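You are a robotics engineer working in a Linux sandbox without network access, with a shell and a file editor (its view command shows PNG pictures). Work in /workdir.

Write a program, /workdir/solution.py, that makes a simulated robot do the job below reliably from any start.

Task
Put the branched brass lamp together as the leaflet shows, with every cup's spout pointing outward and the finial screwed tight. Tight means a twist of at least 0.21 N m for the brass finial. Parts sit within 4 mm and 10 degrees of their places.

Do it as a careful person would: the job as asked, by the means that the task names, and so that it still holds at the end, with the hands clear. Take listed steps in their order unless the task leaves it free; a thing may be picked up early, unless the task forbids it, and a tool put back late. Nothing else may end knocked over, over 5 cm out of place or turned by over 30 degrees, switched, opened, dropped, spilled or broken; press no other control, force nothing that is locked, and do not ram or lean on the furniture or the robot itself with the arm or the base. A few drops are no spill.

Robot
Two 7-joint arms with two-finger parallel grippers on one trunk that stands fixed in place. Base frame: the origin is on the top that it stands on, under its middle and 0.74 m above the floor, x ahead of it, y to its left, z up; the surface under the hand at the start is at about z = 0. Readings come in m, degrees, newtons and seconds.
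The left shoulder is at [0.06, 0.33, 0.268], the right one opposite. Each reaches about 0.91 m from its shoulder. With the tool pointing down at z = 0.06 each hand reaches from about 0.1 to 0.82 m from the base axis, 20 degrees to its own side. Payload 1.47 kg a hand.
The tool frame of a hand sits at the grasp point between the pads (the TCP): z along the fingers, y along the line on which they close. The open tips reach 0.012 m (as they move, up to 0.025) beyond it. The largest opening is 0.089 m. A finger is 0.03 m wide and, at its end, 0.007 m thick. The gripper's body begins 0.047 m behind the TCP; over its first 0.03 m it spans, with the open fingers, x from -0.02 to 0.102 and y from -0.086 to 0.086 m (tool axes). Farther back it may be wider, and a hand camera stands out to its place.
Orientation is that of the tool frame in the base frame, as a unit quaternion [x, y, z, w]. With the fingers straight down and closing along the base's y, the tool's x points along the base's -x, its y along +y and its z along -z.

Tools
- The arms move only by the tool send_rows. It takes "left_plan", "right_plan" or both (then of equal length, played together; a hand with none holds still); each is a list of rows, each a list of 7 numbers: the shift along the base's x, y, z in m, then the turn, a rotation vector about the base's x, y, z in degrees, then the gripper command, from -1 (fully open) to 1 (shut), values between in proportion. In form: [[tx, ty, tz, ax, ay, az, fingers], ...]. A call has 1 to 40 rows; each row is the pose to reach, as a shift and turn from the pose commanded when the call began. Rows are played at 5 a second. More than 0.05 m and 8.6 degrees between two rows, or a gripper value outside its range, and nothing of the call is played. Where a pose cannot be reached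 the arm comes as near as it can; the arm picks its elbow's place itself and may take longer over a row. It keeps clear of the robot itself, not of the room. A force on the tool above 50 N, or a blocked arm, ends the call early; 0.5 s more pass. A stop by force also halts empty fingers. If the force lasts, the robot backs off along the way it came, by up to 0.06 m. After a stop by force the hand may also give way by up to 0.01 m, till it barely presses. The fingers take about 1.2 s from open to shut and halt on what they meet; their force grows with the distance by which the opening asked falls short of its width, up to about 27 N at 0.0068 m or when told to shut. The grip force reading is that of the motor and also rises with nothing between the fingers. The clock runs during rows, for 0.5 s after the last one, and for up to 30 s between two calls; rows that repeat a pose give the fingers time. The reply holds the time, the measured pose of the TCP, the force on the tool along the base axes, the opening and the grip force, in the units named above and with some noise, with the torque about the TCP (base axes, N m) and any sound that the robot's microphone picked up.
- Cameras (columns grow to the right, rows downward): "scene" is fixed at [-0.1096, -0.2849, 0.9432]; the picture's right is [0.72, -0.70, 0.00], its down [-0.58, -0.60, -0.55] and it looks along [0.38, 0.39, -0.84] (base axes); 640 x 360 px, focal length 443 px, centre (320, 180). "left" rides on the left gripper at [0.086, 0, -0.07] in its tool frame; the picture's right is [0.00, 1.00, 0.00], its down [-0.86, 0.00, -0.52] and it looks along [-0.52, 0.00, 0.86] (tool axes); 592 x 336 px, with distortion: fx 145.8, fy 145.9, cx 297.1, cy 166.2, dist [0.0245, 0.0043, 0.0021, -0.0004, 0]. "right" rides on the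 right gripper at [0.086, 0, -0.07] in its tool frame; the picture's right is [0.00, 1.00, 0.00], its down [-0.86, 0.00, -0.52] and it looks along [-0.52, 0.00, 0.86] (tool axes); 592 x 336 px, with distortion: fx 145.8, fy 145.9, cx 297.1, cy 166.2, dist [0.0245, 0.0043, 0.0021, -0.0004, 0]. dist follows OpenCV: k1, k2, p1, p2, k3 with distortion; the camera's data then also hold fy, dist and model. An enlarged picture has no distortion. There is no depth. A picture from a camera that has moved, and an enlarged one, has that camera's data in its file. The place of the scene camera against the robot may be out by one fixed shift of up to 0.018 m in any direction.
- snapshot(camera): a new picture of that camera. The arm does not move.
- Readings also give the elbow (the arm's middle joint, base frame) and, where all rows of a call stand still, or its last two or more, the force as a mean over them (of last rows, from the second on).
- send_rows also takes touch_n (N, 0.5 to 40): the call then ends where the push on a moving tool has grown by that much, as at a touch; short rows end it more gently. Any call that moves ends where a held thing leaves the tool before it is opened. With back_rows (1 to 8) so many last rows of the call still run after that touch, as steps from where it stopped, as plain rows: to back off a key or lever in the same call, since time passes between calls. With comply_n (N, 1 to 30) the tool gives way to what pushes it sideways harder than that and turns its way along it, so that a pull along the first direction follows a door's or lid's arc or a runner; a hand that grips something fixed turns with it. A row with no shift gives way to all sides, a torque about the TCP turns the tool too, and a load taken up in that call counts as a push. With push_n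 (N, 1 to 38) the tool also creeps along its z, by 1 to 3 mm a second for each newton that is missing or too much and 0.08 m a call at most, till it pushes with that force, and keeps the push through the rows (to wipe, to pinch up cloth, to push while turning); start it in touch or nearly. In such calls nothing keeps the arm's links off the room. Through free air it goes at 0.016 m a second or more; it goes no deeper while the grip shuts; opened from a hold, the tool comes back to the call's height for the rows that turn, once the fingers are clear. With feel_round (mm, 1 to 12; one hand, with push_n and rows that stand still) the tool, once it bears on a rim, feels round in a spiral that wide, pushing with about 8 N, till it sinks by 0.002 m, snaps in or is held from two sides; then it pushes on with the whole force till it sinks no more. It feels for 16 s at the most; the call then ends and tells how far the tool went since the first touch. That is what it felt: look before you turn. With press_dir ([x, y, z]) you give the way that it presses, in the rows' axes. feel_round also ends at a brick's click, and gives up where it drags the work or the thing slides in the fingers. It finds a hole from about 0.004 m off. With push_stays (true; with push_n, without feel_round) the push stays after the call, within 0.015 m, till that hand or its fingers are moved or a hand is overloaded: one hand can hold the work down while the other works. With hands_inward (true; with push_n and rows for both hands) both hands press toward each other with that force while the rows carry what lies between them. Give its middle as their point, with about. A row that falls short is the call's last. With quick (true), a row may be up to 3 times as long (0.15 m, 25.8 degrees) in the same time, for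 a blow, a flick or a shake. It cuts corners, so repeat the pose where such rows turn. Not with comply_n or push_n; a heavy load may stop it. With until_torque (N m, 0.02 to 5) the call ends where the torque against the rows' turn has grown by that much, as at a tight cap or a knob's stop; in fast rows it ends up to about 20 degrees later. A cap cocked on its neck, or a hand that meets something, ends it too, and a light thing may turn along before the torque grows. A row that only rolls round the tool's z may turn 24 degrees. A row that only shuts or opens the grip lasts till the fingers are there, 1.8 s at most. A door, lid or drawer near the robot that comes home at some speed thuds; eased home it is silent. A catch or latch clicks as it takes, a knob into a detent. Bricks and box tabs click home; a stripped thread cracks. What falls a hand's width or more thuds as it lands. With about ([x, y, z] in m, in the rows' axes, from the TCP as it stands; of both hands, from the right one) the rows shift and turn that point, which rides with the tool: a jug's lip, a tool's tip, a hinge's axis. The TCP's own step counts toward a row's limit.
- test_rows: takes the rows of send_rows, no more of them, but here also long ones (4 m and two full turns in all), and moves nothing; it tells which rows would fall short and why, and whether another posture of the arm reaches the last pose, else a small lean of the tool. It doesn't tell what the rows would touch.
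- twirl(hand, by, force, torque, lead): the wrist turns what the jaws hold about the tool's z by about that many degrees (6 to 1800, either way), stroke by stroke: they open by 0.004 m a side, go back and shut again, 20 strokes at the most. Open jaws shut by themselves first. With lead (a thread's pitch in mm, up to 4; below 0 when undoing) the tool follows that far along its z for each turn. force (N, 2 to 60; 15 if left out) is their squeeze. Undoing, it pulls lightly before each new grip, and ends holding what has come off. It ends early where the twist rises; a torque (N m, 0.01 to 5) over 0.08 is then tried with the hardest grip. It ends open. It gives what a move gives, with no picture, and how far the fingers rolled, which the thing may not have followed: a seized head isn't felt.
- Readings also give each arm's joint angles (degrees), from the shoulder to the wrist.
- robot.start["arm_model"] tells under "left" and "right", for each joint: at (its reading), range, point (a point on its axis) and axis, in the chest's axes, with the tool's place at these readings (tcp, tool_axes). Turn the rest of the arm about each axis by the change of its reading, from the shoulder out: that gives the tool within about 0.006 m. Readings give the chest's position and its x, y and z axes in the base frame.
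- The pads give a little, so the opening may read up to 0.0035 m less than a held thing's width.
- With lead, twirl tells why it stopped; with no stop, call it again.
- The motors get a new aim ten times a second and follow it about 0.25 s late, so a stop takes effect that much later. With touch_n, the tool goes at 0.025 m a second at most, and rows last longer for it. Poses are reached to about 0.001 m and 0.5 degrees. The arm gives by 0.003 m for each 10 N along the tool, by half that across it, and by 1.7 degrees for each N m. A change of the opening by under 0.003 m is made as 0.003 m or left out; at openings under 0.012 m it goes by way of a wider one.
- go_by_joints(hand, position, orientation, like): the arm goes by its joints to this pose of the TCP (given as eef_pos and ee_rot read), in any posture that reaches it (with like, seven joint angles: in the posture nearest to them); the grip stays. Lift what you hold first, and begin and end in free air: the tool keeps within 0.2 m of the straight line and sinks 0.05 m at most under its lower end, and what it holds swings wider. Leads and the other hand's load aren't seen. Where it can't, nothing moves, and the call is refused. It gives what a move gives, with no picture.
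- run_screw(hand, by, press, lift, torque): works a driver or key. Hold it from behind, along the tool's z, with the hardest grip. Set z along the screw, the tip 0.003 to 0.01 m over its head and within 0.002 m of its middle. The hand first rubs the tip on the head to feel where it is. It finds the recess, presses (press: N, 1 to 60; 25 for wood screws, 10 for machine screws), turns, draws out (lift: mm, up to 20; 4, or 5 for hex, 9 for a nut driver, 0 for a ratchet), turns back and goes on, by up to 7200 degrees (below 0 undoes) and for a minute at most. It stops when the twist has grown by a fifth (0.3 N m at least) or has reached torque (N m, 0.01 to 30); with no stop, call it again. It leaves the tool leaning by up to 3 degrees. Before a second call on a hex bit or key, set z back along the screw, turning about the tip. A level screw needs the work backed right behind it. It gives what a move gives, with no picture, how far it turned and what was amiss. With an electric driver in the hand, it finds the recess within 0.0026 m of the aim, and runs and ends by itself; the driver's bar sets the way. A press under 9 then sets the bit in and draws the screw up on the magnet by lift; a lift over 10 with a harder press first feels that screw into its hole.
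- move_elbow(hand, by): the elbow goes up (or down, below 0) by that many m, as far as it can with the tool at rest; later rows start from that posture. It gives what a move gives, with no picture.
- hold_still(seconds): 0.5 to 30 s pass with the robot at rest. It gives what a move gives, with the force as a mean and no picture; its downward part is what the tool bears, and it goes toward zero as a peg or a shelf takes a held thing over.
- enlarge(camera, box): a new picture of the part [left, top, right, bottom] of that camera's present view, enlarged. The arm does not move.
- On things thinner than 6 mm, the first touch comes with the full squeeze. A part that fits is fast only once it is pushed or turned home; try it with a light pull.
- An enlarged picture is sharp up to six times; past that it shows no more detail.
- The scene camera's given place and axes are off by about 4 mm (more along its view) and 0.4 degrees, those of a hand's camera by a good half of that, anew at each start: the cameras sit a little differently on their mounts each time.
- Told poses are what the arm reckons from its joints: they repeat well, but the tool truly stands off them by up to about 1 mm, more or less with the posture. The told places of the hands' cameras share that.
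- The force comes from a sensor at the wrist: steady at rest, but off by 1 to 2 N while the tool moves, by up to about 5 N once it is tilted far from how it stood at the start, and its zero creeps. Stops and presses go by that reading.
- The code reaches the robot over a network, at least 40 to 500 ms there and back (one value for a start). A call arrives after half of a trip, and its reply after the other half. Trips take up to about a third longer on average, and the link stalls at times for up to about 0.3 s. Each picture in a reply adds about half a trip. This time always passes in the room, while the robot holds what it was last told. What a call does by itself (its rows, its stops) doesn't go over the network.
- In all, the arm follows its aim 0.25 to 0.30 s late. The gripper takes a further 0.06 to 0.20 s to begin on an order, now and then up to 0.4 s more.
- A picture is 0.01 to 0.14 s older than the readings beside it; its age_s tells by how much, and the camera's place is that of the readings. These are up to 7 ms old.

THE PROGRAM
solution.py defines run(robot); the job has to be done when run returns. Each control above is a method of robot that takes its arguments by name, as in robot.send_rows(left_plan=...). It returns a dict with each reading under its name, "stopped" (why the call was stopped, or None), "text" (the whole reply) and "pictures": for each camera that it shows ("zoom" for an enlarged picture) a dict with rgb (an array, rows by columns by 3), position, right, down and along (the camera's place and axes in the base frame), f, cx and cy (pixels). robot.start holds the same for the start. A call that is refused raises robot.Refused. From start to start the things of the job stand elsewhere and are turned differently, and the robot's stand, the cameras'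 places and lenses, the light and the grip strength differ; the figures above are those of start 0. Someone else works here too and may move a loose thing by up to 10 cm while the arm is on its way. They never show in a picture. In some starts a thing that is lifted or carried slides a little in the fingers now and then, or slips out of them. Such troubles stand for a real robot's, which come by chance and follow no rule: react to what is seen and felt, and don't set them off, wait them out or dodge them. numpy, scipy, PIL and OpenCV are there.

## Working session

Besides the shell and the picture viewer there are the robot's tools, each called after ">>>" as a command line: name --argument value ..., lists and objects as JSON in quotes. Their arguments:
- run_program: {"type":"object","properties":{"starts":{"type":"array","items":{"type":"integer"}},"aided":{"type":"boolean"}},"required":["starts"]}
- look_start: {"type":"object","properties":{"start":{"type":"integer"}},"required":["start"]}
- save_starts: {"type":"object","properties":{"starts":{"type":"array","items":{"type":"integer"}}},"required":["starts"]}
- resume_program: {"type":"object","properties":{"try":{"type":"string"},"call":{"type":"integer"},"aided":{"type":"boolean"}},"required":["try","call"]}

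Start 0 reads:
time: 0.0
left_eef_pos: [0.4445, 0.3325, 0.285]
left_ee_rot: [-0.001, 1.0, 0.0, 0.0]
left_ft_force: [0.0, 0.0, 0.0]
left_moment: [0.0, 0.0, 0.0]
left_width: 0.0887
left_grip_force: 0.1
left_joint angles: [64.4, -33.1, -51.8, 124.5, -25.9, 78.7, -156.9]
left_elbow: [0.0402, 0.467, 0.5308]
right_eef_pos: [0.5142, 0.0124, 0.2476]
right_ee_rot: [0.0, 1.0, 0.0, 0.0]
right_ft_force: [0.0, 0.0, 0.0]
right_moment: [0.0, 0.0, 0.0]
right_width: 0.0887
right_grip_force: 0.0
right_joint angles: [21.0, 19.5, 19.3, 89.7, -6.7, 71.9, -138.6]
right_elbow: [0.1891, -0.2619, 0.5282]
chest position: [-0.0, 0.0, 0.268]
chest axes: [[1.0, 0.0004, 0.0], [-0.0004, 1.0, 0.0], [0.0, 0.0, 1.0]]
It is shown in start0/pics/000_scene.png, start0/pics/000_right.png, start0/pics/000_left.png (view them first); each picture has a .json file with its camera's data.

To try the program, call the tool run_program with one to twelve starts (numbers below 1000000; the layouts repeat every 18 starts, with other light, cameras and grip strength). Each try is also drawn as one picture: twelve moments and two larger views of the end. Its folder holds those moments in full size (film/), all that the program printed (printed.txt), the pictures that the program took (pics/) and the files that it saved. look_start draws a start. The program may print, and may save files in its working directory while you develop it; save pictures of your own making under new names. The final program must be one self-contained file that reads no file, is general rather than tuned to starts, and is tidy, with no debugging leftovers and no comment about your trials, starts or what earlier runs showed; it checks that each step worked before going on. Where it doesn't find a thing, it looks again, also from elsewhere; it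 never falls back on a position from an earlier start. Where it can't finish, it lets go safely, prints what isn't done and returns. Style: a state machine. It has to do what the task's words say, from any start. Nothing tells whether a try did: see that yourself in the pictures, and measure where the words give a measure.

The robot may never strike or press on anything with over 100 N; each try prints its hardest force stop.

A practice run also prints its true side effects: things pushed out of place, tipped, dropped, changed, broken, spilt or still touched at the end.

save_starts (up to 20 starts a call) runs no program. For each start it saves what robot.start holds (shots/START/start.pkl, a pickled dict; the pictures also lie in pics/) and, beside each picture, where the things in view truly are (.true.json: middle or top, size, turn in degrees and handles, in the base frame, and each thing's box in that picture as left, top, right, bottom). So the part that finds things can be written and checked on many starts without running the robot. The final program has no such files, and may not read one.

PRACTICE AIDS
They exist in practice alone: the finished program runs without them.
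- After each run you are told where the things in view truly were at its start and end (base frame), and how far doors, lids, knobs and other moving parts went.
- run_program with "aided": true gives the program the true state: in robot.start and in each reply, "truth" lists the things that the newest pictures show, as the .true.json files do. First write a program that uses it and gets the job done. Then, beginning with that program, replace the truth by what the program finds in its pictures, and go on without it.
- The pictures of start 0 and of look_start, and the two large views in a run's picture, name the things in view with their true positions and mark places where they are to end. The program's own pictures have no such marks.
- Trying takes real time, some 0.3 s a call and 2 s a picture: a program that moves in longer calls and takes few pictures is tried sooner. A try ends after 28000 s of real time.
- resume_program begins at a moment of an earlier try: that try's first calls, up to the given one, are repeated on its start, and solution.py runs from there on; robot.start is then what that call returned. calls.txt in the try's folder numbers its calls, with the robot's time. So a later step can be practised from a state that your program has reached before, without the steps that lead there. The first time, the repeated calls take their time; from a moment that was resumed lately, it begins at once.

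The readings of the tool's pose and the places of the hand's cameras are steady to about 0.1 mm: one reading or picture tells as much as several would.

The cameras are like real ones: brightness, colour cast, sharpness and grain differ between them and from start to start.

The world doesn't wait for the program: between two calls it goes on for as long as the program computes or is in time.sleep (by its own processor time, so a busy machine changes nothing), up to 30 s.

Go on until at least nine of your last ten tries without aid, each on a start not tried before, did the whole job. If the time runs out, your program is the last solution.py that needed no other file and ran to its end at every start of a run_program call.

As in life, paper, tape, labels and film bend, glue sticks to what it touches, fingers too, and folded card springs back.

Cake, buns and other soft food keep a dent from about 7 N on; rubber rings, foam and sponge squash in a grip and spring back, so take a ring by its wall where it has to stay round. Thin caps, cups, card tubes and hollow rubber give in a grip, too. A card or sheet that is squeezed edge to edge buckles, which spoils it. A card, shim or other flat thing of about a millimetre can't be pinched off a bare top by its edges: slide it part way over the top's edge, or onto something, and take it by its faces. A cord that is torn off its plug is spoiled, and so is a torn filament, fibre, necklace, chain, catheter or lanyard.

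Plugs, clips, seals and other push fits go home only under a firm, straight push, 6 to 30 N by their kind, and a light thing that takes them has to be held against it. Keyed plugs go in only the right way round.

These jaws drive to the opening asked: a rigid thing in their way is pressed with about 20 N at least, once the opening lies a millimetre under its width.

```bash
cd /workdir; ls -laR . | head -50; cat start0/pics/*.json; nproc; free -g; python3 -c "import cv2, scipy, numpy, sys; print(cv2.__version__, scipy.__version__, numpy.__version__, sys.version)"
```

```text
.:
total 16
drwxr-xr-x  4 agent agent 4096 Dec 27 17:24 .
drwxr-xr-x 22 root  root  4096 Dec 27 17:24 ..
drwxr-xr-x  2 agent agent 4096 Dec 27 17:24 pics
drwxr-xr-x  3 agent agent 4096 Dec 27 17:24 start0

./pics:
total 8
drwxr-xr-x 2 agent agent 4096 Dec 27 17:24 .
drwxr-xr-x 4 agent agent 4096 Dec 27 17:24 ..

./start0:
total 12
drwxr-xr-x 3 agent agent 4096 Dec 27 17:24 .
drwxr-xr-x 4 agent agent 4096 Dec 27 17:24 ..
drwxr-xr-x 2 agent agent 4096 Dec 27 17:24 pics

./start0/pics:
total 884
drwxr-xr-x 2 agent agent   4096 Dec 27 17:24 .
drwxr-xr-x 3 agent agent   4096 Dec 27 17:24 ..
-rw-r--r-- 1 agent agent    271 Jan  1  1970 000_left.json
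-rw-r--r-- 1 agent agent 300862 Jan  1  1970 000_left.png
-rw-r--r-- 1 agent agent    272 Jan  1  1970 000_right.json
-rw-r--r-- 1 agent agent 256838 Jan  1  1970 000_right.png
-rw-r--r-- 1 agent agent    200 Jan  1  1970 000_scene.json
-rw-r--r-- 1 agent agent 320243 Jan  1  1970 000_scene.png
{"position": [0.3582, 0.3333, 0.355], "right": [-0.0015, 1.0, -0.0006], "down": [0.856, 0.0016, 0.5169], "along": [0.5169, 0.0002, -0.856], "f": 145.8, "cx": 297.1, "cy": 166.2, "fy": 145.9, "dist": [0.0245, 0.0043, 0.0021, -0.0004, 0], "model": "radial", "age_s": 0.107}{"position": [0.4281, 0.0118, 0.3183], "right": [-0.0014, 1.0, -0.001], "down": [0.8554, 0.0017, 0.518], "along": [0.518, -0.0002, -0.8554], "f": 145.8, "cx": 297.1, "cy": 166.2, "fy": 145.9, "dist": [0.0245, 0.0043, 0.0021, -0.0004, 0], "model": "radial", "age_s": 0.108}{"position": [-0.1096, -0.2849, 0.9432], "right": [0.7173, -0.6968, 0.0], "down": [-0.5827, -0.5998, -0.5484], "along": [0.3821, 0.3934, -0.8362], "f": 443.1, "cx": 320.0, "cy": 180.0, "age_s": 0.102}2
               total        used        free      shared  buff/cache   available
Mem:               3           0           3           0           0           3
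Swap:              0           0           0
4.12.0 1.16.1 2.3.5 3.13.15 (main, Aug  5 2026, 12:25:43) [GCC 15.3.0]
```

View /workdir/start0/pics/000_scene.png

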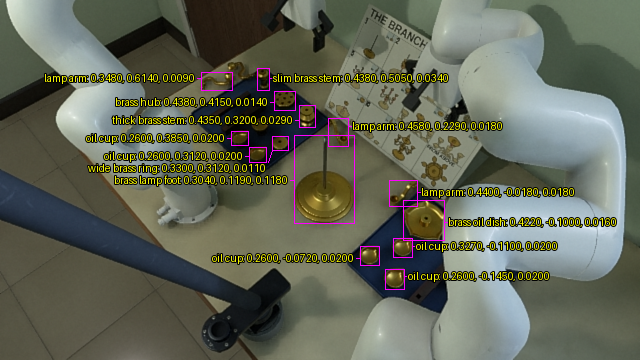

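View /workdir/start0/pics/000_right.png

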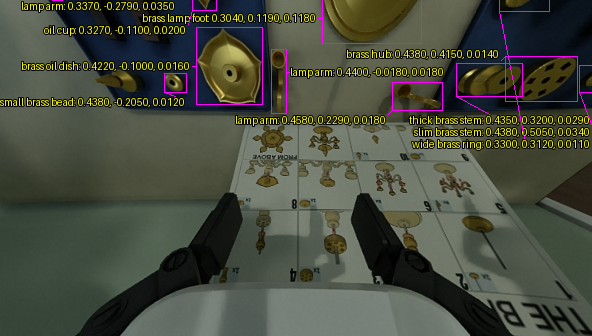

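View /workdir/start0/pics/000_left.png

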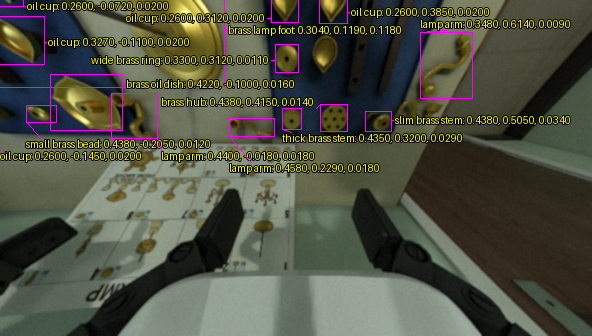

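>>> save_starts --starts '[0,1,2,3,4,5,6,7,8,9,10,11,12,13,14,15,16,17]'

```text
shots/0: start.pkl, pics/000_scene.true.json, pics/000_right.true.json, pics/000_left.true.json
shots/1: start.pkl, pics/000_scene.true.json, pics/000_right.true.json, pics/000_left.true.json
shots/2: start.pkl, pics/000_scene.true.json, pics/000_right.true.json, pics/000_left.true.json
shots/3: start.pkl, pics/000_scene.true.json, pics/000_right.true.json, pics/000_left.true.json
shots/4: start.pkl, pics/000_scene.true.json, pics/000_right.true.json, pics/000_left.true.json
shots/5: start.pkl, pics/000_scene.true.json, pics/000_right.true.json, pics/000_left.true.json
shots/6: start.pkl, pics/000_scene.true.json, pics/000_right.true.json, pics/000_left.true.json
shots/7: start.pkl, pics/000_scene.true.json, pics/000_right.true.json, pics/000_left.true.json
shots/8: start.pkl, pics/000_scene.true.json, pics/000_right.true.json, pics/000_left.true.json
shots/9: start.pkl, pics/000_scene.true.json, pics/000_right.true.json, pics/000_left.true.json
shots/10: start.pkl, pics/000_scene.true.json, pics/000_right.true.json, pics/000_left.true.json
shots/11: start.pkl, pics/000_scene.true.json, pics/000_right.true.json, pics/000_left.true.json
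shots/12: start.pkl, pics/000_scene.true.json, pics/000_right.true.json, pics/000_left.true.json
shots/13: start.pkl, pics/000_scene.true.json, pics/000_right.true.json, pics/000_left.true.json
shots/14: start.pkl, pics/000_scene.true.json, pics/000_right.true.json, pics/000_left.true.json
shots/15: start.pkl, pics/000_scene.true.json, pics/000_right.true.json, pics/000_left.true.json
shots/16: start.pkl, pics/000_scene.true.json, pics/000_right.true.json, pics/000_left.true.json
shots/17: start.pkl, pics/000_scene.true.json, pics/000_right.true.json, pics/000_left.true.json
```

```bash
cd /workdir; ls -R shots/0; cat shots/0/pics/000_scene.true.json; echo; python3 -c "
import pickle
d=pickle.load(open('shots/0/start.pkl','rb'))
for k,v in d.items():
    if k=='pictures':
        for c,p in v.items(): print(c,{a:(b if a!='rgb' else b.shape) for a,b in p.items()})
    else: print(k,':',v)
"
```

```text
shots/0:
pics
start.pkl

shots/0/pics:
000_left.json
000_left.png
000_left.true.json
000_right.json
000_right.png
000_right.true.json
000_scene.json
000_scene.png
000_scene.true.json
{"time_s": 0.0, "things": [{"name": "brass lamp foot", "centre": [0.304, 0.119, 0.118], "size": [0.148, 0.148, 0.236], "yaw": -111.0, "tilt": 0, "foot_top_z": [0.0, 0.236], "box": [294, 135, 354, 223]}, {"name": "thick brass stem", "centre": [0.435, 0.32, 0.029], "size": [0.042, 0.04, 0.05], "yaw": -90.0, "tilt": 0, "foot_top_z": [0.004, 0.054], "box": [299, 105, 315, 127]}, {"name": "brass hub", "centre": [0.438, 0.415, 0.014], "size": [0.058, 0.058, 0.02], "yaw": -90.0, "tilt": 0, "foot_top_z": [0.004, 0.024], "box": [274, 91, 295, 110]}, {"name": "slim brass stem", "centre": [0.438, 0.505, 0.034], "size": [0.032, 0.03, 0.06], "yaw": -90.0, "tilt": 0, "foot_top_z": [0.004, 0.064], "box": [257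, 68, 269, 90]}, {"name": "wide brass ring", "centre": [0.33, 0.312, 0.011], "size": [0.042, 0.04, 0.014], "yaw": -90.0, "tilt": 0, "foot_top_z": [0.004, 0.018], "box": [272, 136, 288, 150]}, {"name": "brass oil dish", "centre": [0.422, -0.1, 0.016], "size": [0.1, 0.105, 0.024], "yaw": -90.0, "tilt": 0, "foot_top_z": [0.004, 0.028], "box": [403, 200, 444, 240]}, {"name": "small brass bead", "centre": [0.438, -0.205, 0.012], "size": [0.029, 0.028, 0.016], "yaw": -90.0, "tilt": 0, "foot_top_z": [0.004, 0.02]}, {"name": "oil cup", "centre": [0.26, -0.145, 0.02], "size": [0.05, 0.042, 0.032], "yaw": 0.0, "tilt": 0, "foot_top_z": [0.004, 0.036], "box": [385, 269, 404, 289]}, {"name": "lamp arm", "centre": [0.44, -0.018, 0.018], "size": [0.092, 0.024, 0.046], "yaw": 178.0, "tilt": 7, "foot_top_z": [-0.01, 0.047], "box": [389, 180, 417, 206]}, {"name": "oil cup", "centre": [0.26, -0.072, 0.02], "size": [0.05, 0.042, 0.032], "yaw": 0.0, "tilt": 0, "foot_top_z": [0.004, 0.036], "box": [360, 246, 379, 265]}, {"name": "lamp arm", "centre": [0.337, -0.279, 0.035], "size": [0.092, 0.024, 0.046], "yaw": 84.0, "tilt": 2, "foot_top_z": [0.01, 0.059]}, {"name": "oil cup", "centre": [0.327, -0.11, 0.02], "size": [0.05, 0.042, 0.032], "yaw": 0.0, "tilt": 0, "foot_top_z": [0.004, 0.036], "box": [393, 238, 412, 257]}, {"name": "lamp arm", "centre": [0.458, 0.229, 0.018], "size": [0.092, 0.024, 0.046], "yaw": -109.0, "tilt": 7, "foot_top_z": [-0.01, 0.047], "box": [328, 118, 348, 146]}, {"name": "oil cup", "centre": [0.26, 0.385, 0.02], "size": [0.05, 0.042, 0.032], "yaw": 0.0, "tilt": 0, "foot_top_z": [0.004, 0.036], "box": [231, 131, 248, 145]}, {"name": "lamp arm", "centre": [0.348, 0.614, 0.009], "size": [0.092, 0.024, 0.046], "yaw": -39.0, "tilt": 90, "foot_top_z": [-0.007, 0.025], "box":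 [201, 72, 232, 90]}, {"name": "oil cup", "centre": [0.26, 0.312, 0.02], "size": [0.05, 0.042, 0.032], "yaw": 0.0, "tilt": 0, "foot_top_z": [0.004, 0.036], "box": [249, 147, 266, 162]}]}
stopped : None
text : time: 0.0
left_eef_pos: [0.4445, 0.3325, 0.285]
left_ee_rot: [-0.001, 1.0, 0.0, 0.0]
left_ft_force: [0.0, 0.0, 0.0]
left_moment: [0.0, 0.0, 0.0]
left_width: 0.0887
left_grip_force: 0.1
left_joint angles: [64.4, -33.1, -51.8, 124.5, -25.9, 78.7, -156.9]
left_elbow: [0.0402, 0.467, 0.5308]
right_eef_pos: [0.5142, 0.0124, 0.2476]
right_ee_rot: [0.0, 1.0, 0.0, 0.0]
right_ft_force: [0.0, 0.0, 0.0]
right_moment: [0.0, 0.0, 0.0]
right_width: 0.0887
right_grip_force: 0.0
right_joint angles: [21.0, 19.5, 19.3, 89.7, -6.7, 71.9, -138.6]
right_elbow: [0.1891, -0.2619, 0.5282]
chest position: [-0.0, 0.0, 0.268]
chest axes: [[1.0, 0.0004, 0.0], [-0.0004, 1.0, 0.0], [0.0, 0.0, 1.0]]
time : 0.0
left_eef_pos : [0.4445, 0.3325, 0.285]
left_ee_rot : [-0.001, 1.0, 0.0, 0.0]
left_ft_force : [0.0, 0.0, 0.0]
left_moment : [0.0, 0.0, 0.0]
left_width : 0.0887
left_grip_force : 0.1
left_joint angles : [64.4, -33.1, -51.8, 124.5, -25.9, 78.7, -156.9]
left_elbow : [0.0402, 0.467, 0.5308]
right_eef_pos : [0.5142, 0.0124, 0.2476]
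right_ee_rot : [0.0, 1.0, 0.0, 0.0]
right_ft_force : [0.0, 0.0, 0.0]
right_moment : [0.0, 0.0, 0.0]
right_width : 0.0887
right_grip_force : 0.0
right_joint angles : [21.0, 19.5, 19.3, 89.7, -6.7, 71.9, -138.6]
right_elbow : [0.1891, -0.2619, 0.5282]
chest position : [-0.0, 0.0, 0.268]
chest axes : [[1.0, 0.0004, 0.0], [-0.0004, 1.0, 0.0], [0.0, 0.0, 1.0]]
scene {'position': array([-0.1096, -0.2849,  0.9432]), 'right': array([ 0.7173, -0.6968,  0.    ]), 'down': array([-0.5827, -0.5998, -0.5484]), 'along': array([ 0.3821,  0.3934, -0.8362]), 'f': 443.1, 'cx': 320.0, 'cy': 180.0, 'age_s': 0.102, 'rgb': (360, 640, 3)}
right {'position': array([0.4281, 0.0118, 0.3183]), 'right': array([-0.0014,  1.    , -0.001 ]), 'down': array([0.8554, 0.0017, 0.518 ]), 'along': array([ 5.180e-01, -2.000e-04, -8.554e-01]), 'f': 145.8, 'cx': 297.1, 'cy': 166.2, 'fy': 145.9, 'dist': array([ 0.0245,  0.0043,  0.0021, -0.0004,  0.    ]), 'model': 'radial', 'age_s': 0.108, 'rgb': (336, 592, 3)}
left {'position': array([0.3582, 0.3333, 0.355 ]), 'right': array([-1.5e-03,  1.0e+00, -6.0e-04]), 'down': array([0.856 , 0.0016, 0.5169]), 'along': array([ 5.169e-01,  2.000e-04, -8.560e-01]), 'f': 145.8, 'cx': 297.1, 'cy': 166.2, 'fy': 145.9, 'dist': array([ 0.0245,  0.0043,  0.0021, -0.0004,  0.    ]), 'model': 'radial', 'age_s': 0.107, 'rgb': (336, 592, 3)}
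arm_model : {'left': {'at': [64.37, -33.06, -51.81, 124.54, -25.93, 78.66, -156.93], 'range': [[-175.0, 175.0], [-116.0, 118.0], [-175.0, 175.0], [-3.0, 181.0], [-175.0, 175.0], [-95.0, 178.0], [-175.0, 175.0]], 'point': [[0.06, 0.33, 0.0], [0.06, 0.33, 0.0], [-0.0091, 0.4741, 0.2456], [0.0398, 0.4674, 0.2633], [0.3747, 0.3618, 0.264], [0.3747, 0.3618, 0.264], [0.4446, 0.3321, 0.167]], 'axis': [[0.0, 0.0, -1.0], [0.9016, 0.4325, 0.0], [0.2359, -0.4918, -0.8381], [0.2725, 0.8613, -0.4287], [-0.9021, 0.3837, 0.1973], [0.3913, 0.9202, -0.0001], [0.0008, -0.0002, 1.0]], 'slides': [False, False, False, False, False, False, False], 'tcp': [0.4445, 0.3321, 0.0172], 'tool_axes': [[-1.0, -0.0005, 0.0008], [-0.0005, 1.0, 0.0002], [-0.0008, 0.0002, -1.0]]}, 'right': {'at': [21.05, 19.49, 19.26, 89.74, -6.69, 71.88, -138.64], 'range': [[-175.0, 175.0], [-116.0, 118.0], [-175.0, 175.0], [-3.0, 181.0], [-175.0, 175.0], [-95.0, 178.0], [-175.0, 175.0]], 'point': [[0.06, -0.33, 0.0], [0.06, -0.33, 0.0], [0.1512, -0.2949, 0.2762], [0.1886, -0.2619, 0.2597], [0.4569, -0.0378, 0.2264], [0.4569, -0.0378, 0.2264], [0.514, 0.0124, 0.1294]], 'axis': [[0.0, 0.0, 1.0], [-0.3591, 0.9333, 0.0], [0.3114, 0.1198, 0.9427], [-0.6293, 0.7694, 0.1101], [0.7135, 0.628, -0.3108], [-0.6609, 0.7505, -0.0007], [0.0006, -0.0004, -1.0]], 'slides': [False, False, False, False, False, False, False], 'tcp': [0.5141, 0.0123, -0.0204], 'tool_axes': [[-1.0, -0.0001, -0.0006], [-0.0001, 1.0, -0.0004], [0.0006, -0.0004, -1.0]]}}
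```

View /workdir/shots/0/pics/000_scene.png

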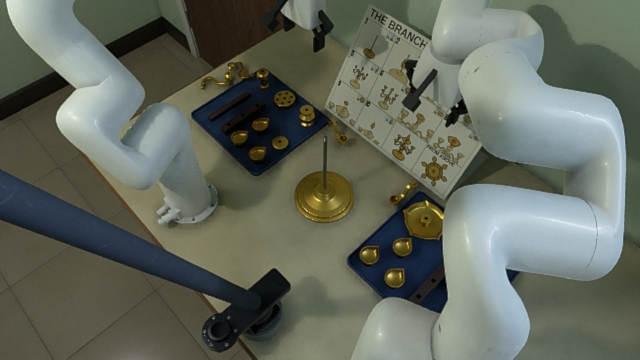

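```bash
cd /workdir; python3 -c "
import json,pickle
for s in range(18):
    d=json.load(open(f'shots/{s}/pics/000_scene.true.json'))
    st=pickle.load(open(f'shots/{s}/start.pkl','rb'))
    print('== start',s, st['left_eef_pos'],st['right_eef_pos'],st['chest position'],st['chest axes'][0], st['pictures']['scene']['position'])
    if s<6:
      for t in d['things']:
        print('  ',t['name'],t['centre'],t['size'],t['yaw'],t['tilt'],t['foot_top_z'], [k for k in t if k not in ('name','centre','size','yaw','tilt','foot_top_z','box')])
"
python3 -c "
import cv2,numpy as np
ims=[cv2.imread(f'/workdir/shots/{s}/pics/000_scene.png') for s in range(18)]
for k in range(2):
    a=ims[9*k:9*k+9]
    cv2.imwrite(f'/workdir/m{k}.png',np.vstack([np.hstack(a[i*3:i*3+3]) for i in range(3)]))
"
```

```text
== start 0 [0.4445, 0.3325, 0.285] [0.5142, 0.0124, 0.2476] [-0.0, 0.0, 0.268] [1.0, 0.0004, 0.0] [-0.1096 -0.2849  0.9432]
   brass lamp foot [0.304, 0.119, 0.118] [0.148, 0.148, 0.236] -111.0 0 [0.0, 0.236] []
   thick brass stem [0.435, 0.32, 0.029] [0.042, 0.04, 0.05] -90.0 0 [0.004, 0.054] []
   brass hub [0.438, 0.415, 0.014] [0.058, 0.058, 0.02] -90.0 0 [0.004, 0.024] []
   slim brass stem [0.438, 0.505, 0.034] [0.032, 0.03, 0.06] -90.0 0 [0.004, 0.064] []
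   wide brass ring [0.33, 0.312, 0.011] [0.042, 0.04, 0.014] -90.0 0 [0.004, 0.018] []
   brass oil dish [0.422, -0.1, 0.016] [0.1, 0.105, 0.024] -90.0 0 [0.004, 0.028] []
   small brass bead [0.438, -0.205, 0.012] [0.029, 0.028, 0.016] -90.0 0 [0.004, 0.02] []
   oil cup [0.26, -0.145, 0.02] [0.05, 0.042, 0.032] 0.0 0 [0.004, 0.036] []
   lamp arm [0.44, -0.018, 0.018] [0.092, 0.024, 0.046] 178.0 7 [-0.01, 0.047] []
   oil cup [0.26, -0.072, 0.02] [0.05, 0.042, 0.032] 0.0 0 [0.004, 0.036] []
   lamp arm [0.337, -0.279, 0.035] [0.092, 0.024, 0.046] 84.0 2 [0.01, 0.059] []
   oil cup [0.327, -0.11, 0.02] [0.05, 0.042, 0.032] 0.0 0 [0.004, 0.036] []
   lamp arm [0.458, 0.229, 0.018] [0.092, 0.024, 0.046] -109.0 7 [-0.01, 0.047] []
   oil cup [0.26, 0.385, 0.02] [0.05, 0.042, 0.032] 0.0 0 [0.004, 0.036] []
   lamp arm [0.348, 0.614, 0.009] [0.092, 0.024, 0.046] -39.0 90 [-0.007, 0.025] []
   oil cup [0.26, 0.312, 0.02] [0.05, 0.042, 0.032] 0.0 0 [0.004, 0.036] []
== start 1 [0.5011, 0.0001, 0.2612] [0.4151, -0.3354, 0.2988] [-0.0001, 0.0, 0.2681] [1.0, 0.0, 0.0] [-0.1041 -0.2708  1.4458]
   brass lamp foot [0.295, -0.07, 0.118] [0.148, 0.148, 0.236] -55.0 0 [0.0, 0.236] []
   thick brass stem [0.435, 0.12, 0.029] [0.042, 0.04, 0.05] -90.0 0 [0.004, 0.054] []
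   brass hub [0.438, 0.215, 0.014] [0.058, 0.058, 0.02] -90.0 0 [0.004, 0.024] []
   slim brass stem [0.438, 0.305, 0.034] [0.032, 0.03, 0.06] -90.0 0 [0.004, 0.064] []
   wide brass ring [0.33, 0.112, 0.011] [0.042, 0.04, 0.014] -90.0 0 [0.004, 0.018] []
   brass oil dish [0.398, -0.293, 0.016] [0.1, 0.105, 0.024] -86.0 0 [0.004, 0.028] []
   small brass bead [0.422, -0.397, 0.012] [0.029, 0.028, 0.016] -86.0 0 [0.004, 0.02] []
   lamp arm [0.525, -0.427, 0.018] [0.092, 0.024, 0.046] 147.0 7 [-0.01, 0.047] []
   oil cup [0.24, -0.35, 0.02] [0.05, 0.042, 0.032] 4.0 0 [0.004, 0.036] []
   lamp arm [0.268, -0.519, 0.021] [0.092, 0.024, 0.046] 149.0 7 [-0.005, 0.048] []
   oil cup [0.235, -0.277, 0.02] [0.05, 0.042, 0.032] 4.0 0 [0.004, 0.036] []
   lamp arm [0.382, -0.56, 0.018] [0.092, 0.024, 0.046] -125.0 7 [-0.01, 0.047] []
   oil cup [0.304, -0.31, 0.02] [0.05, 0.042, 0.032] 4.0 0 [0.004, 0.036] []
   lamp arm [0.225, 0.364, 0.027] [0.092, 0.024, 0.046] -112.0 5 [0.0, 0.054] []
   oil cup [0.26, 0.185, 0.02] [0.05, 0.042, 0.032] 0.0 0 [0.004, 0.036] []
   lamp arm [0.531, 0.291, 0.018] [0.092, 0.024, 0.046] 151.0 7 [-0.01, 0.047] []
== start 2 [0.3674, 0.2809, 0.33] [0.3765, -0.1086, 0.3125] [-0.0001, 0.0001, 0.2679] [1.0, 0.0, 0.0] [-0.0239  0.0464  1.0973]
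   brass lamp foot [0.31, 0.11, 0.118] [0.148, 0.148, 0.236] -76.0 0 [0.0, 0.236] []
   thick brass stem [0.435, 0.27, 0.029] [0.042, 0.04, 0.05] -90.0 0 [0.004, 0.054] []
   brass hub [0.438, 0.365, 0.014] [0.058, 0.058, 0.02] -90.0 0 [0.004, 0.024] []
   slim brass stem [0.438, 0.455, 0.034] [0.032, 0.03, 0.06] -90.0 0 [0.004, 0.064] []
   wide brass ring [0.33, 0.262, 0.011] [0.042, 0.04, 0.014] -90.0 0 [0.004, 0.018] []
   brass oil dish [0.422, -0.15, 0.016] [0.1, 0.105, 0.024] -90.0 0 [0.004, 0.028] []
   small brass bead [0.438, -0.255, 0.012] [0.029, 0.028, 0.016] -90.0 0 [0.004, 0.02] []
   lamp arm [0.238, -0.336, 0.014] [0.092, 0.024, 0.046] -25.0 63 [-0.008, 0.036] []
   oil cup [0.26, -0.195, 0.02] [0.05, 0.042, 0.032] 0.0 0 [0.004, 0.036] []
   lamp arm [0.298, -0.042, 0.018] [0.092, 0.024, 0.046] -22.0 7 [-0.01, 0.047] []
   oil cup [0.26, -0.122, 0.02] [0.05, 0.042, 0.032] 0.0 0 [0.004, 0.036] []
   lamp arm [0.369, -0.337, 0.022] [0.092, 0.024, 0.046] -127.0 7 [-0.006, 0.051] []
   oil cup [0.327, -0.16, 0.02] [0.05, 0.042, 0.032] 0.0 0 [0.004, 0.036] []
   lamp arm [0.187, 0.491, 0.019] [0.092, 0.024, 0.046] -174.0 11 [-0.012, 0.051] []
   oil cup [0.26, 0.335, 0.02] [0.05, 0.042, 0.032] 0.0 0 [0.004, 0.036] []
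   lamp arm [0.362, 0.416, 0.026] [0.092, 0.024, 0.046] 59.0 15 [-0.009, 0.06] []
== start 3 [0.3793, 0.0948, 0.3091] [0.6651, -0.3294, 0.2158] [-0.0001, 0.0001, 0.2678] [1.0, 0.0, 0.0] [-0.041   0.7197  0.6525]
   brass lamp foot [0.328, -0.012, 0.118] [0.148, 0.148, 0.236] -83.0 0 [0.0, 0.236] []
   thick brass stem [0.442, 0.158, 0.029] [0.042, 0.04, 0.05] -88.0 0 [0.004, 0.054] []
   brass hub [0.442, 0.253, 0.014] [0.058, 0.058, 0.02] -88.0 0 [0.004, 0.024] []
   slim brass stem [0.439, 0.343, 0.034] [0.032, 0.03, 0.06] -88.0 0 [0.004, 0.064] []
   wide brass ring [0.338, 0.147, 0.011] [0.042, 0.04, 0.014] -88.0 0 [0.004, 0.018] []
   brass oil dish [0.381, -0.231, 0.016] [0.1, 0.105, 0.024] -83.0 0 [0.004, 0.028] []
   small brass bead [0.409, -0.333, 0.012] [0.029, 0.028, 0.016] -83.0 0 [0.004, 0.02] []
   lamp arm [0.366, -0.506, 0.009] [0.092, 0.024, 0.046] -19.0 90 [-0.007, 0.025] []
   oil cup [0.226, -0.295, 0.02] [0.05, 0.042, 0.032] 7.0 0 [0.004, 0.036] []
   lamp arm [0.292, -0.39, 0.034] [0.092, 0.024, 0.046] -83.0 0 [0.011, 0.057] []
   oil cup [0.217, -0.223, 0.02] [0.05, 0.042, 0.032] 7.0 0 [0.004, 0.036] []
   lamp arm [0.51, -0.408, 0.018] [0.092, 0.024, 0.046] -141.0 7 [-0.01, 0.047] []
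   oil cup [0.288, -0.252, 0.02] [0.05, 0.042, 0.032] 7.0 0 [0.004, 0.036] []
   lamp arm [0.506, 0.426, 0.018] [0.092, 0.024, 0.046] -165.0 7 [-0.01, 0.047] []
   oil cup [0.266, 0.217, 0.02] [0.05, 0.042, 0.032] 2.0 0 [0.004, 0.036] []
   lamp arm [0.189, 0.356, 0.019] [0.092, 0.024, 0.046] -166.0 11 [-0.012, 0.051] []
== start 4 [0.4203, 0.1943, 0.2895] [0.3616, -0.1502, 0.3536] [-0.0002, -0.0, 0.268] [1.0, 0.0004, 0.0] [-0.1709  0.1038  1.1195]
   brass lamp foot [0.309, 0.018, 0.118] [0.148, 0.148, 0.236] -90.0 0 [0.0, 0.236] []
   thick brass stem [0.366, 0.202, 0.029] [0.042, 0.04, 0.05] -96.0 0 [0.004, 0.054] []
   brass hub [0.38, 0.296, 0.014] [0.058, 0.058, 0.02] -96.0 0 [0.004, 0.024] []
   slim brass stem [0.39, 0.385, 0.034] [0.032, 0.03, 0.06] -96.0 0 [0.004, 0.064] []
   wide brass ring [0.261, 0.206, 0.011] [0.042, 0.04, 0.014] -96.0 0 [0.004, 0.018] []
   brass oil dish [0.36, -0.173, 0.016] [0.1, 0.105, 0.024] -93.0 0 [0.004, 0.028] []
   small brass bead [0.371, -0.279, 0.012] [0.029, 0.028, 0.016] -93.0 0 [0.004, 0.02] []
   lamp arm [0.175, -0.307, 0.032] [0.092, 0.024, 0.046] -67.0 6 [0.004, 0.06] []
   oil cup [0.196, -0.209, 0.02] [0.05, 0.042, 0.032] -3.0 0 [0.004, 0.036] []
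   lamp arm [0.246, -0.314, 0.034] [0.092, 0.024, 0.046] -93.0 0 [0.011, 0.057] []
   oil cup [0.2, -0.136, 0.02] [0.05, 0.042, 0.032] -3.0 0 [0.004, 0.036] []
   lamp arm [0.431, -0.415, 0.018] [0.092, 0.024, 0.046] 14.0 7 [-0.01, 0.047] []
   oil cup [0.265, -0.178, 0.02] [0.05, 0.042, 0.032] -3.0 0 [0.004, 0.036] []
   lamp arm [0.216, 0.387, 0.034] [0.092, 0.024, 0.046] 84.0 0 [0.011, 0.057] []
   oil cup [0.2, 0.286, 0.02] [0.05, 0.042, 0.032] -6.0 0 [0.004, 0.036] []
   lamp arm [0.361, 0.401, 0.013] [0.092, 0.024, 0.046] 63.0 90 [-0.003, 0.029] []
== start 5 [0.4119, 0.2109, 0.3229] [0.4925, -0.1133, 0.2742] [-0.0, 0.0001, 0.268] [1.0, 0.0004, 0.0] [ 0.0397 -0.0081  1.127 ]
   brass lamp foot [0.308, 0.04, 0.118] [0.148, 0.148, 0.236] -70.0 0 [0.0, 0.236] []
   thick brass stem [0.434, 0.265, 0.029] [0.042, 0.04, 0.05] -88.0 0 [0.004, 0.054] []
   brass hub [0.434, 0.36, 0.014] [0.058, 0.058, 0.02] -88.0 0 [0.004, 0.024] []
   slim brass stem [0.431, 0.45, 0.034] [0.032, 0.03, 0.06] -88.0 0 [0.004, 0.064] []
   wide brass ring [0.33, 0.253, 0.011] [0.042, 0.04, 0.014] -88.0 0 [0.004, 0.018] []
   brass oil dish [0.422, -0.15, 0.016] [0.1, 0.105, 0.024] -90.0 0 [0.004, 0.028] []
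   small brass bead [0.438, -0.255, 0.012] [0.029, 0.028, 0.016] -90.0 0 [0.004, 0.02] []
   lamp arm [0.536, -0.283, 0.018] [0.092, 0.024, 0.046] 128.0 7 [-0.01, 0.047] []
   oil cup [0.26, -0.195, 0.02] [0.05, 0.042, 0.032] 0.0 0 [0.004, 0.036] []
   lamp arm [0.247, -0.304, 0.025] [0.092, 0.024, 0.046] 58.0 71 [-0.004, 0.054] []
   oil cup [0.26, -0.122, 0.02] [0.05, 0.042, 0.032] 0.0 0 [0.004, 0.036] []
   lamp arm [0.438, -0.007, 0.018] [0.092, 0.024, 0.046] -92.0 7 [-0.01, 0.047] []
   oil cup [0.327, -0.16, 0.02] [0.05, 0.042, 0.032] 0.0 0 [0.004, 0.036] []
   lamp arm [0.284, 0.511, 0.018] [0.092, 0.024, 0.046] 2.0 7 [-0.01, 0.047] []
   oil cup [0.257, 0.324, 0.02] [0.05, 0.042, 0.032] 2.0 0 [0.004, 0.036] []
   lamp arm [0.418, 0.548, 0.018] [0.092, 0.024, 0.046] -53.0 7 [-0.01, 0.047] []
== start 6 [0.3625, 0.1502, 0.3215] [0.4212, -0.1932, 0.2476] [0.0001, -0.0, 0.268] [1.0, 0.0004, 0.0] [-0.1473  0.0228  1.0811]
== start 7 [0.3843, 0.2573, 0.3537] [0.3893, -0.0435, 0.3095] [-0.0, 0.0001, 0.2679] [1.0, 0.0, 0.0] [-0.0876  0.9817  0.3326]
== start 8 [0.4465, 0.2837, 0.2539] [0.3875, -0.0581, 0.2756] [-0.0001, -0.0001, 0.2679] [1.0, 0.0004, 0.0] [0.0471 0.2371 1.1381]
== start 9 [0.4349, 0.2566, 0.3092] [0.4356, -0.1553, 0.2529] [0.0, -0.0002, 0.268] [1.0, 0.0004, 0.0] [0.1029 0.8531 0.6497]
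== start 10 [0.3968, 0.503, 0.2909] [0.4616, 0.0339, 0.3214] [-0.0, 0.0001, 0.2679] [1.0, 0.0004, 0.0] [-0.1304 -0.2382  0.9171]
== start 11 [0.4381, 0.3057, 0.2727] [0.3705, -0.1267, 0.3164] [-0.0001, -0.0, 0.2679] [1.0, 0.0004, 0.0] [0.0057 0.2292 1.114 ]
== start 12 [0.3821, 0.2621, 0.307] [0.3842, -0.0763, 0.2895] [-0.0, -0.0, 0.2679] [1.0, 0.0004, 0.0] [-0.0929  0.048   1.0619]
== start 13 [0.4249, 0.1841, 0.2475] [0.3751, -0.1122, 0.3162] [-0.0, 0.0, 0.268] [1.0, 0.0, 0.0] [-3.000e-04  9.041e-01  5.270e-01]
== start 14 [0.4415, 0.1397, 0.2812] [0.3709, -0.1264, 0.3519] [-0.0, -0.0001, 0.2682] [1.0, 0.0004, 0.0] [-0.0462 -0.0368  1.1295]
== start 15 [0.4602, 0.2391, 0.3099] [0.3783, -0.1008, 0.299] [0.0001, -0.0001, 0.2679] [1.0, 0.0004, 0.0] [0.0255 0.9963 0.3381]
== start 16 [0.4538, 0.3042, 0.3109] [0.3792, -0.0978, 0.3266] [-0.0, 0.0001, 0.2678] [1.0, 0.0, 0.0] [0.0397 0.0255 1.1288]
== start 17 [0.4332, 0.1634, 0.2937] [0.4421, -0.1373, 0.2714] [-0.0003, -0.0, 0.2678] [1.0, 0.0004, 0.0] [-0.0967 -0.1264  1.0767]
```

View /workdir/m0.png

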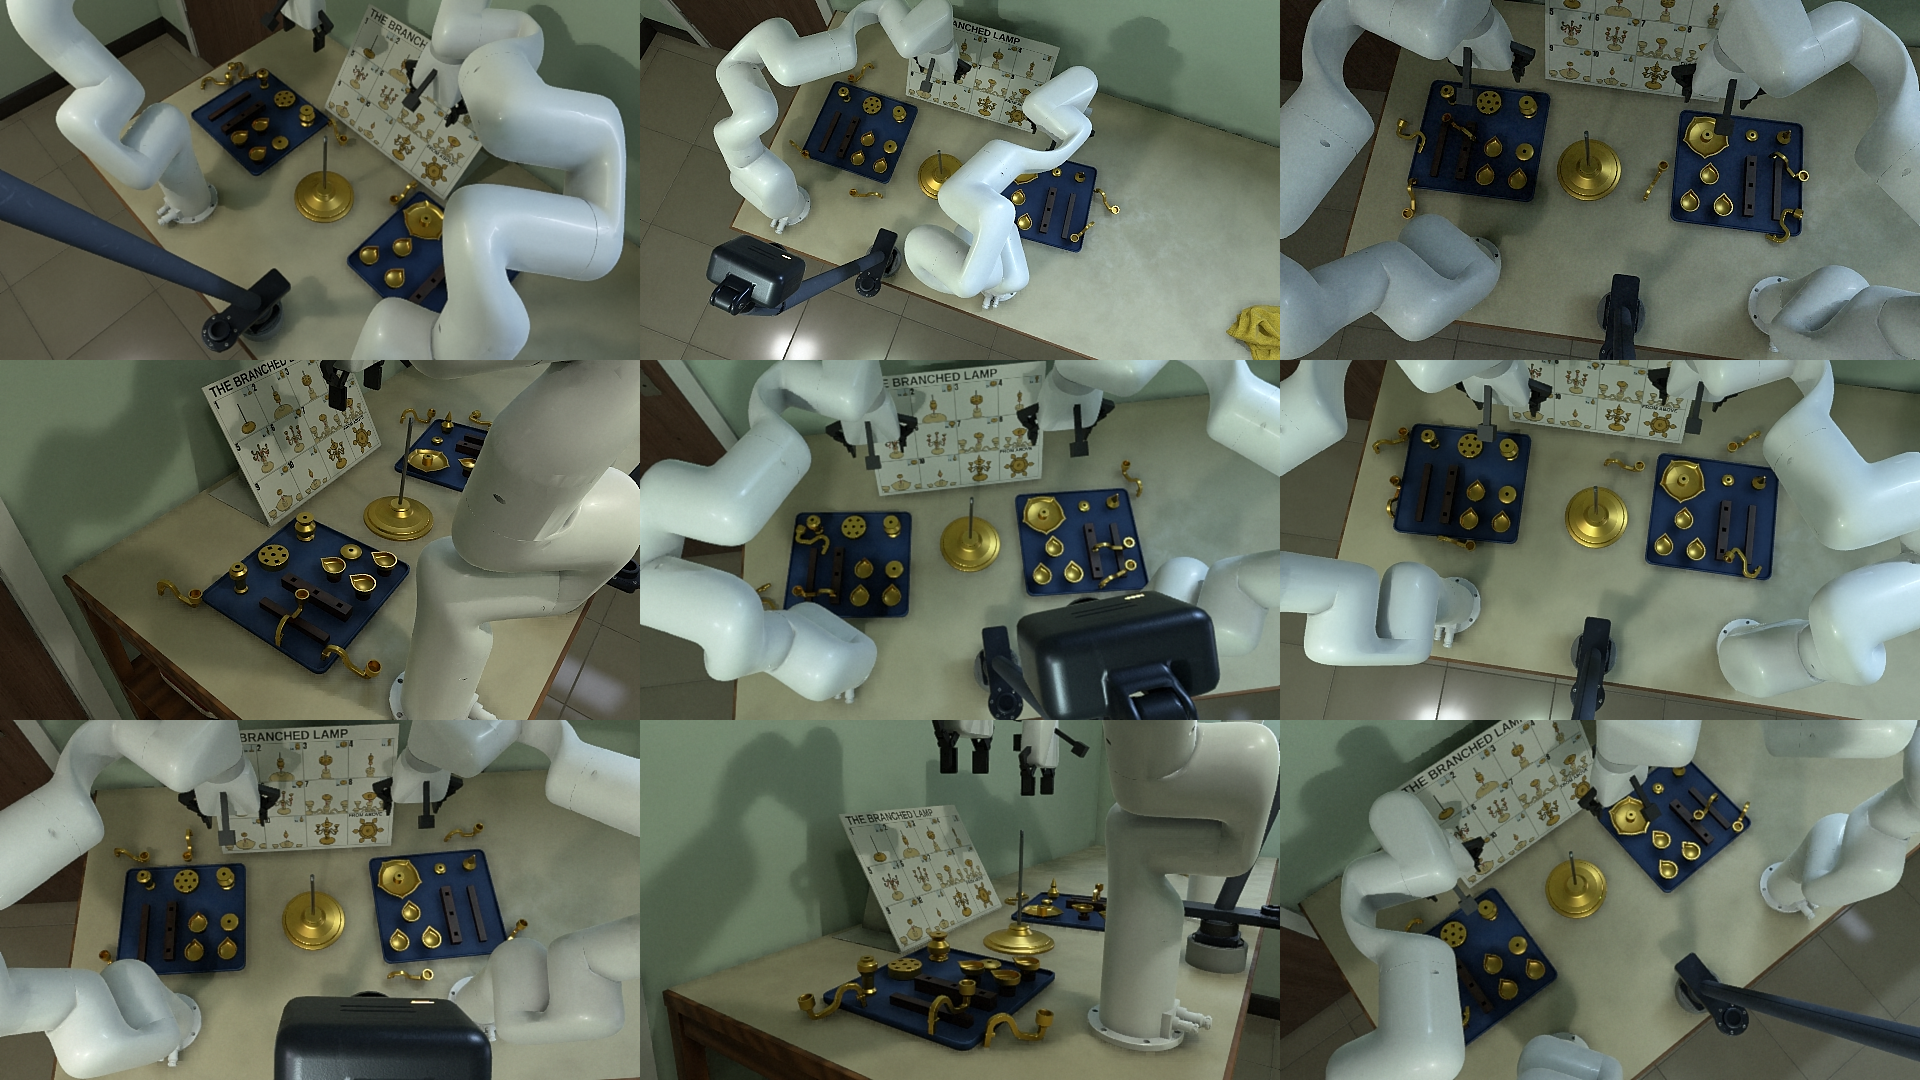

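View /workdir/m1.png

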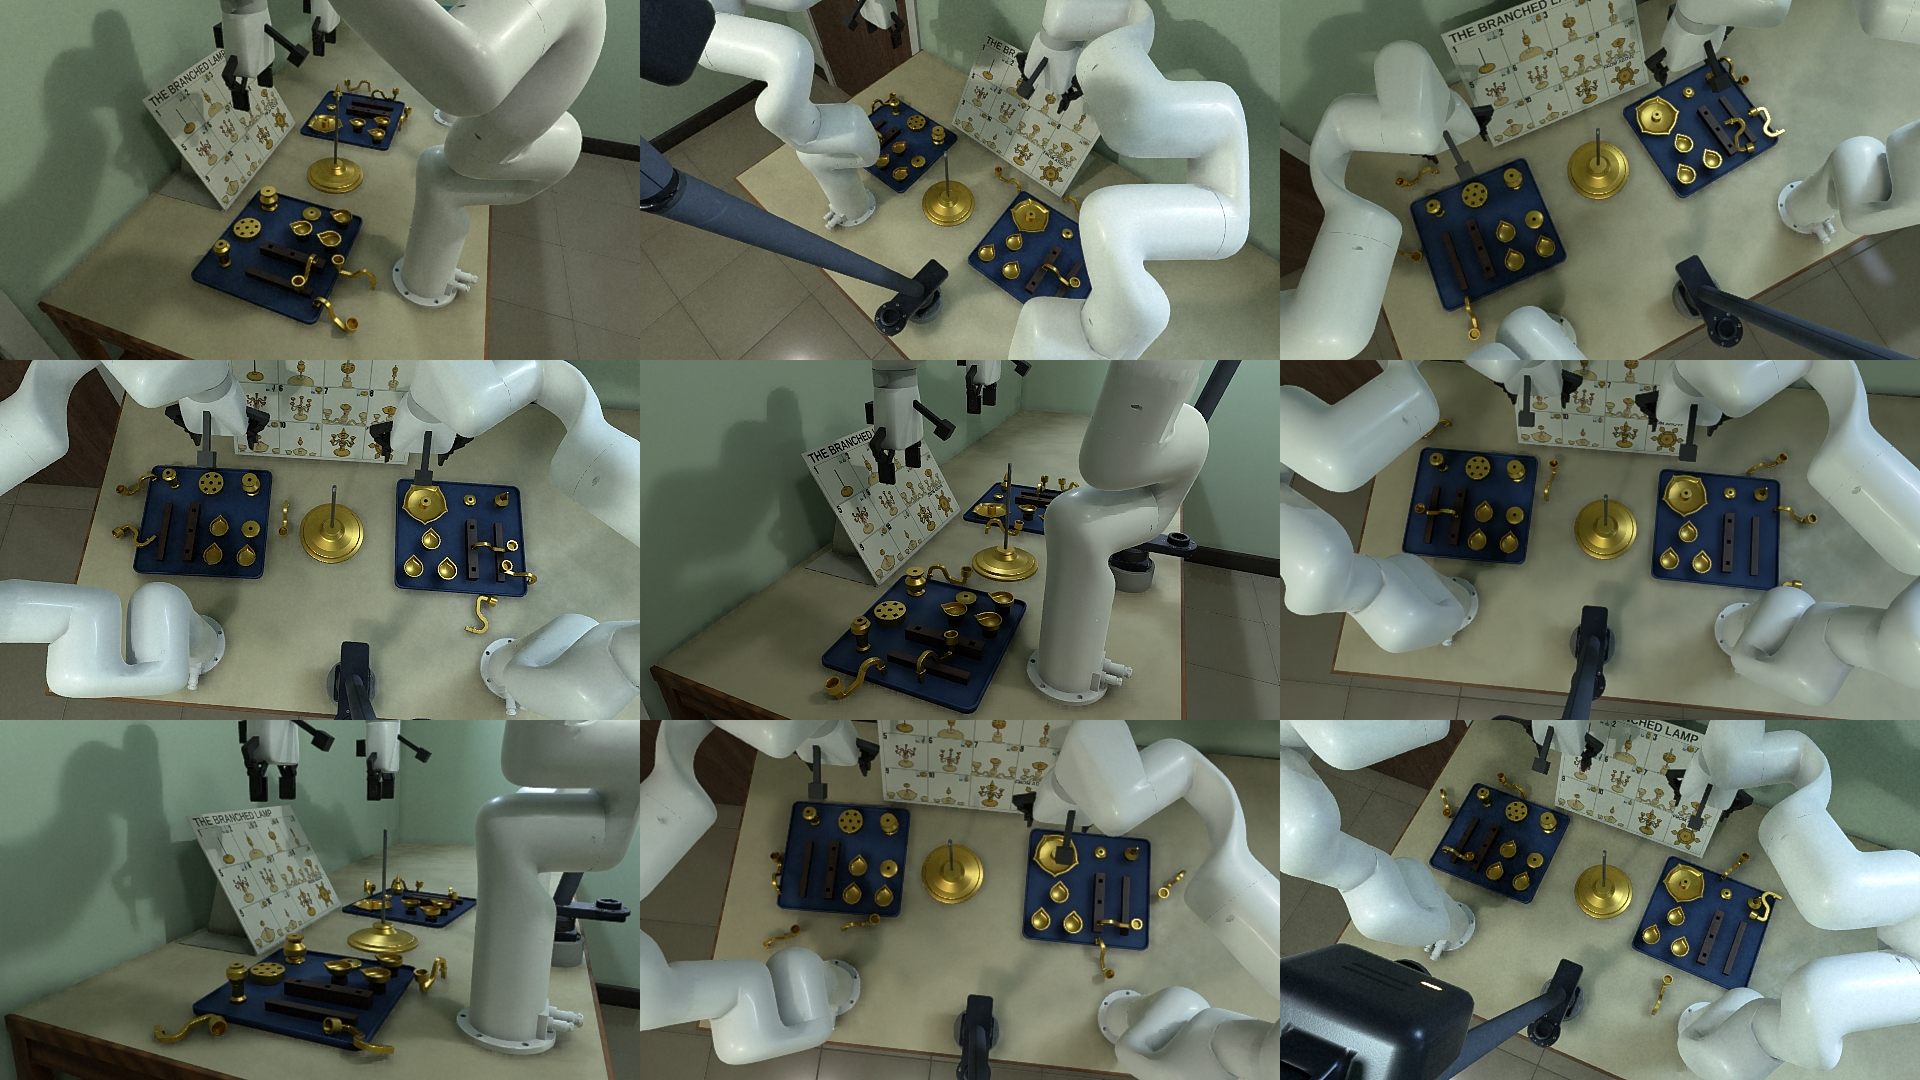

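```bash
cd /workdir; cat > solution.py <<'E'
import numpy as np, json
def run(robot):
    print([k for k in robot.start])
    print(json.dumps(robot.start.get('truth')))
    print([m for m in dir(robot) if not m.startswith('_')])
    # move hands away from leaflet
    n=8
    r=robot.send_rows(left_plan=[[0,0.25*(i+1)/n,0.05*(i+1)/n,0,0,0,-1] for i in range(n)], right_plan=[[0,-0.25*(i+1)/n,0.05*(i+1)/n,0,0,0,-1] for i in range(n)])
    print(r['text']); print(list(r), list(r['pictures']))
    r=robot.snapshot(camera='scene')
    print(r['text']); print(list(r), list(r['pictures']))
    r=robot.enlarge(camera='scene',box=[180,60,360,240])
    print(r['text']); print(list(r), {k:(v if k!='rgb' else v.shape) for k,v in r['pictures']['zoom'].items()})
    print(json.dumps(r.get('truth')))
E
```

```text
(no output)
```

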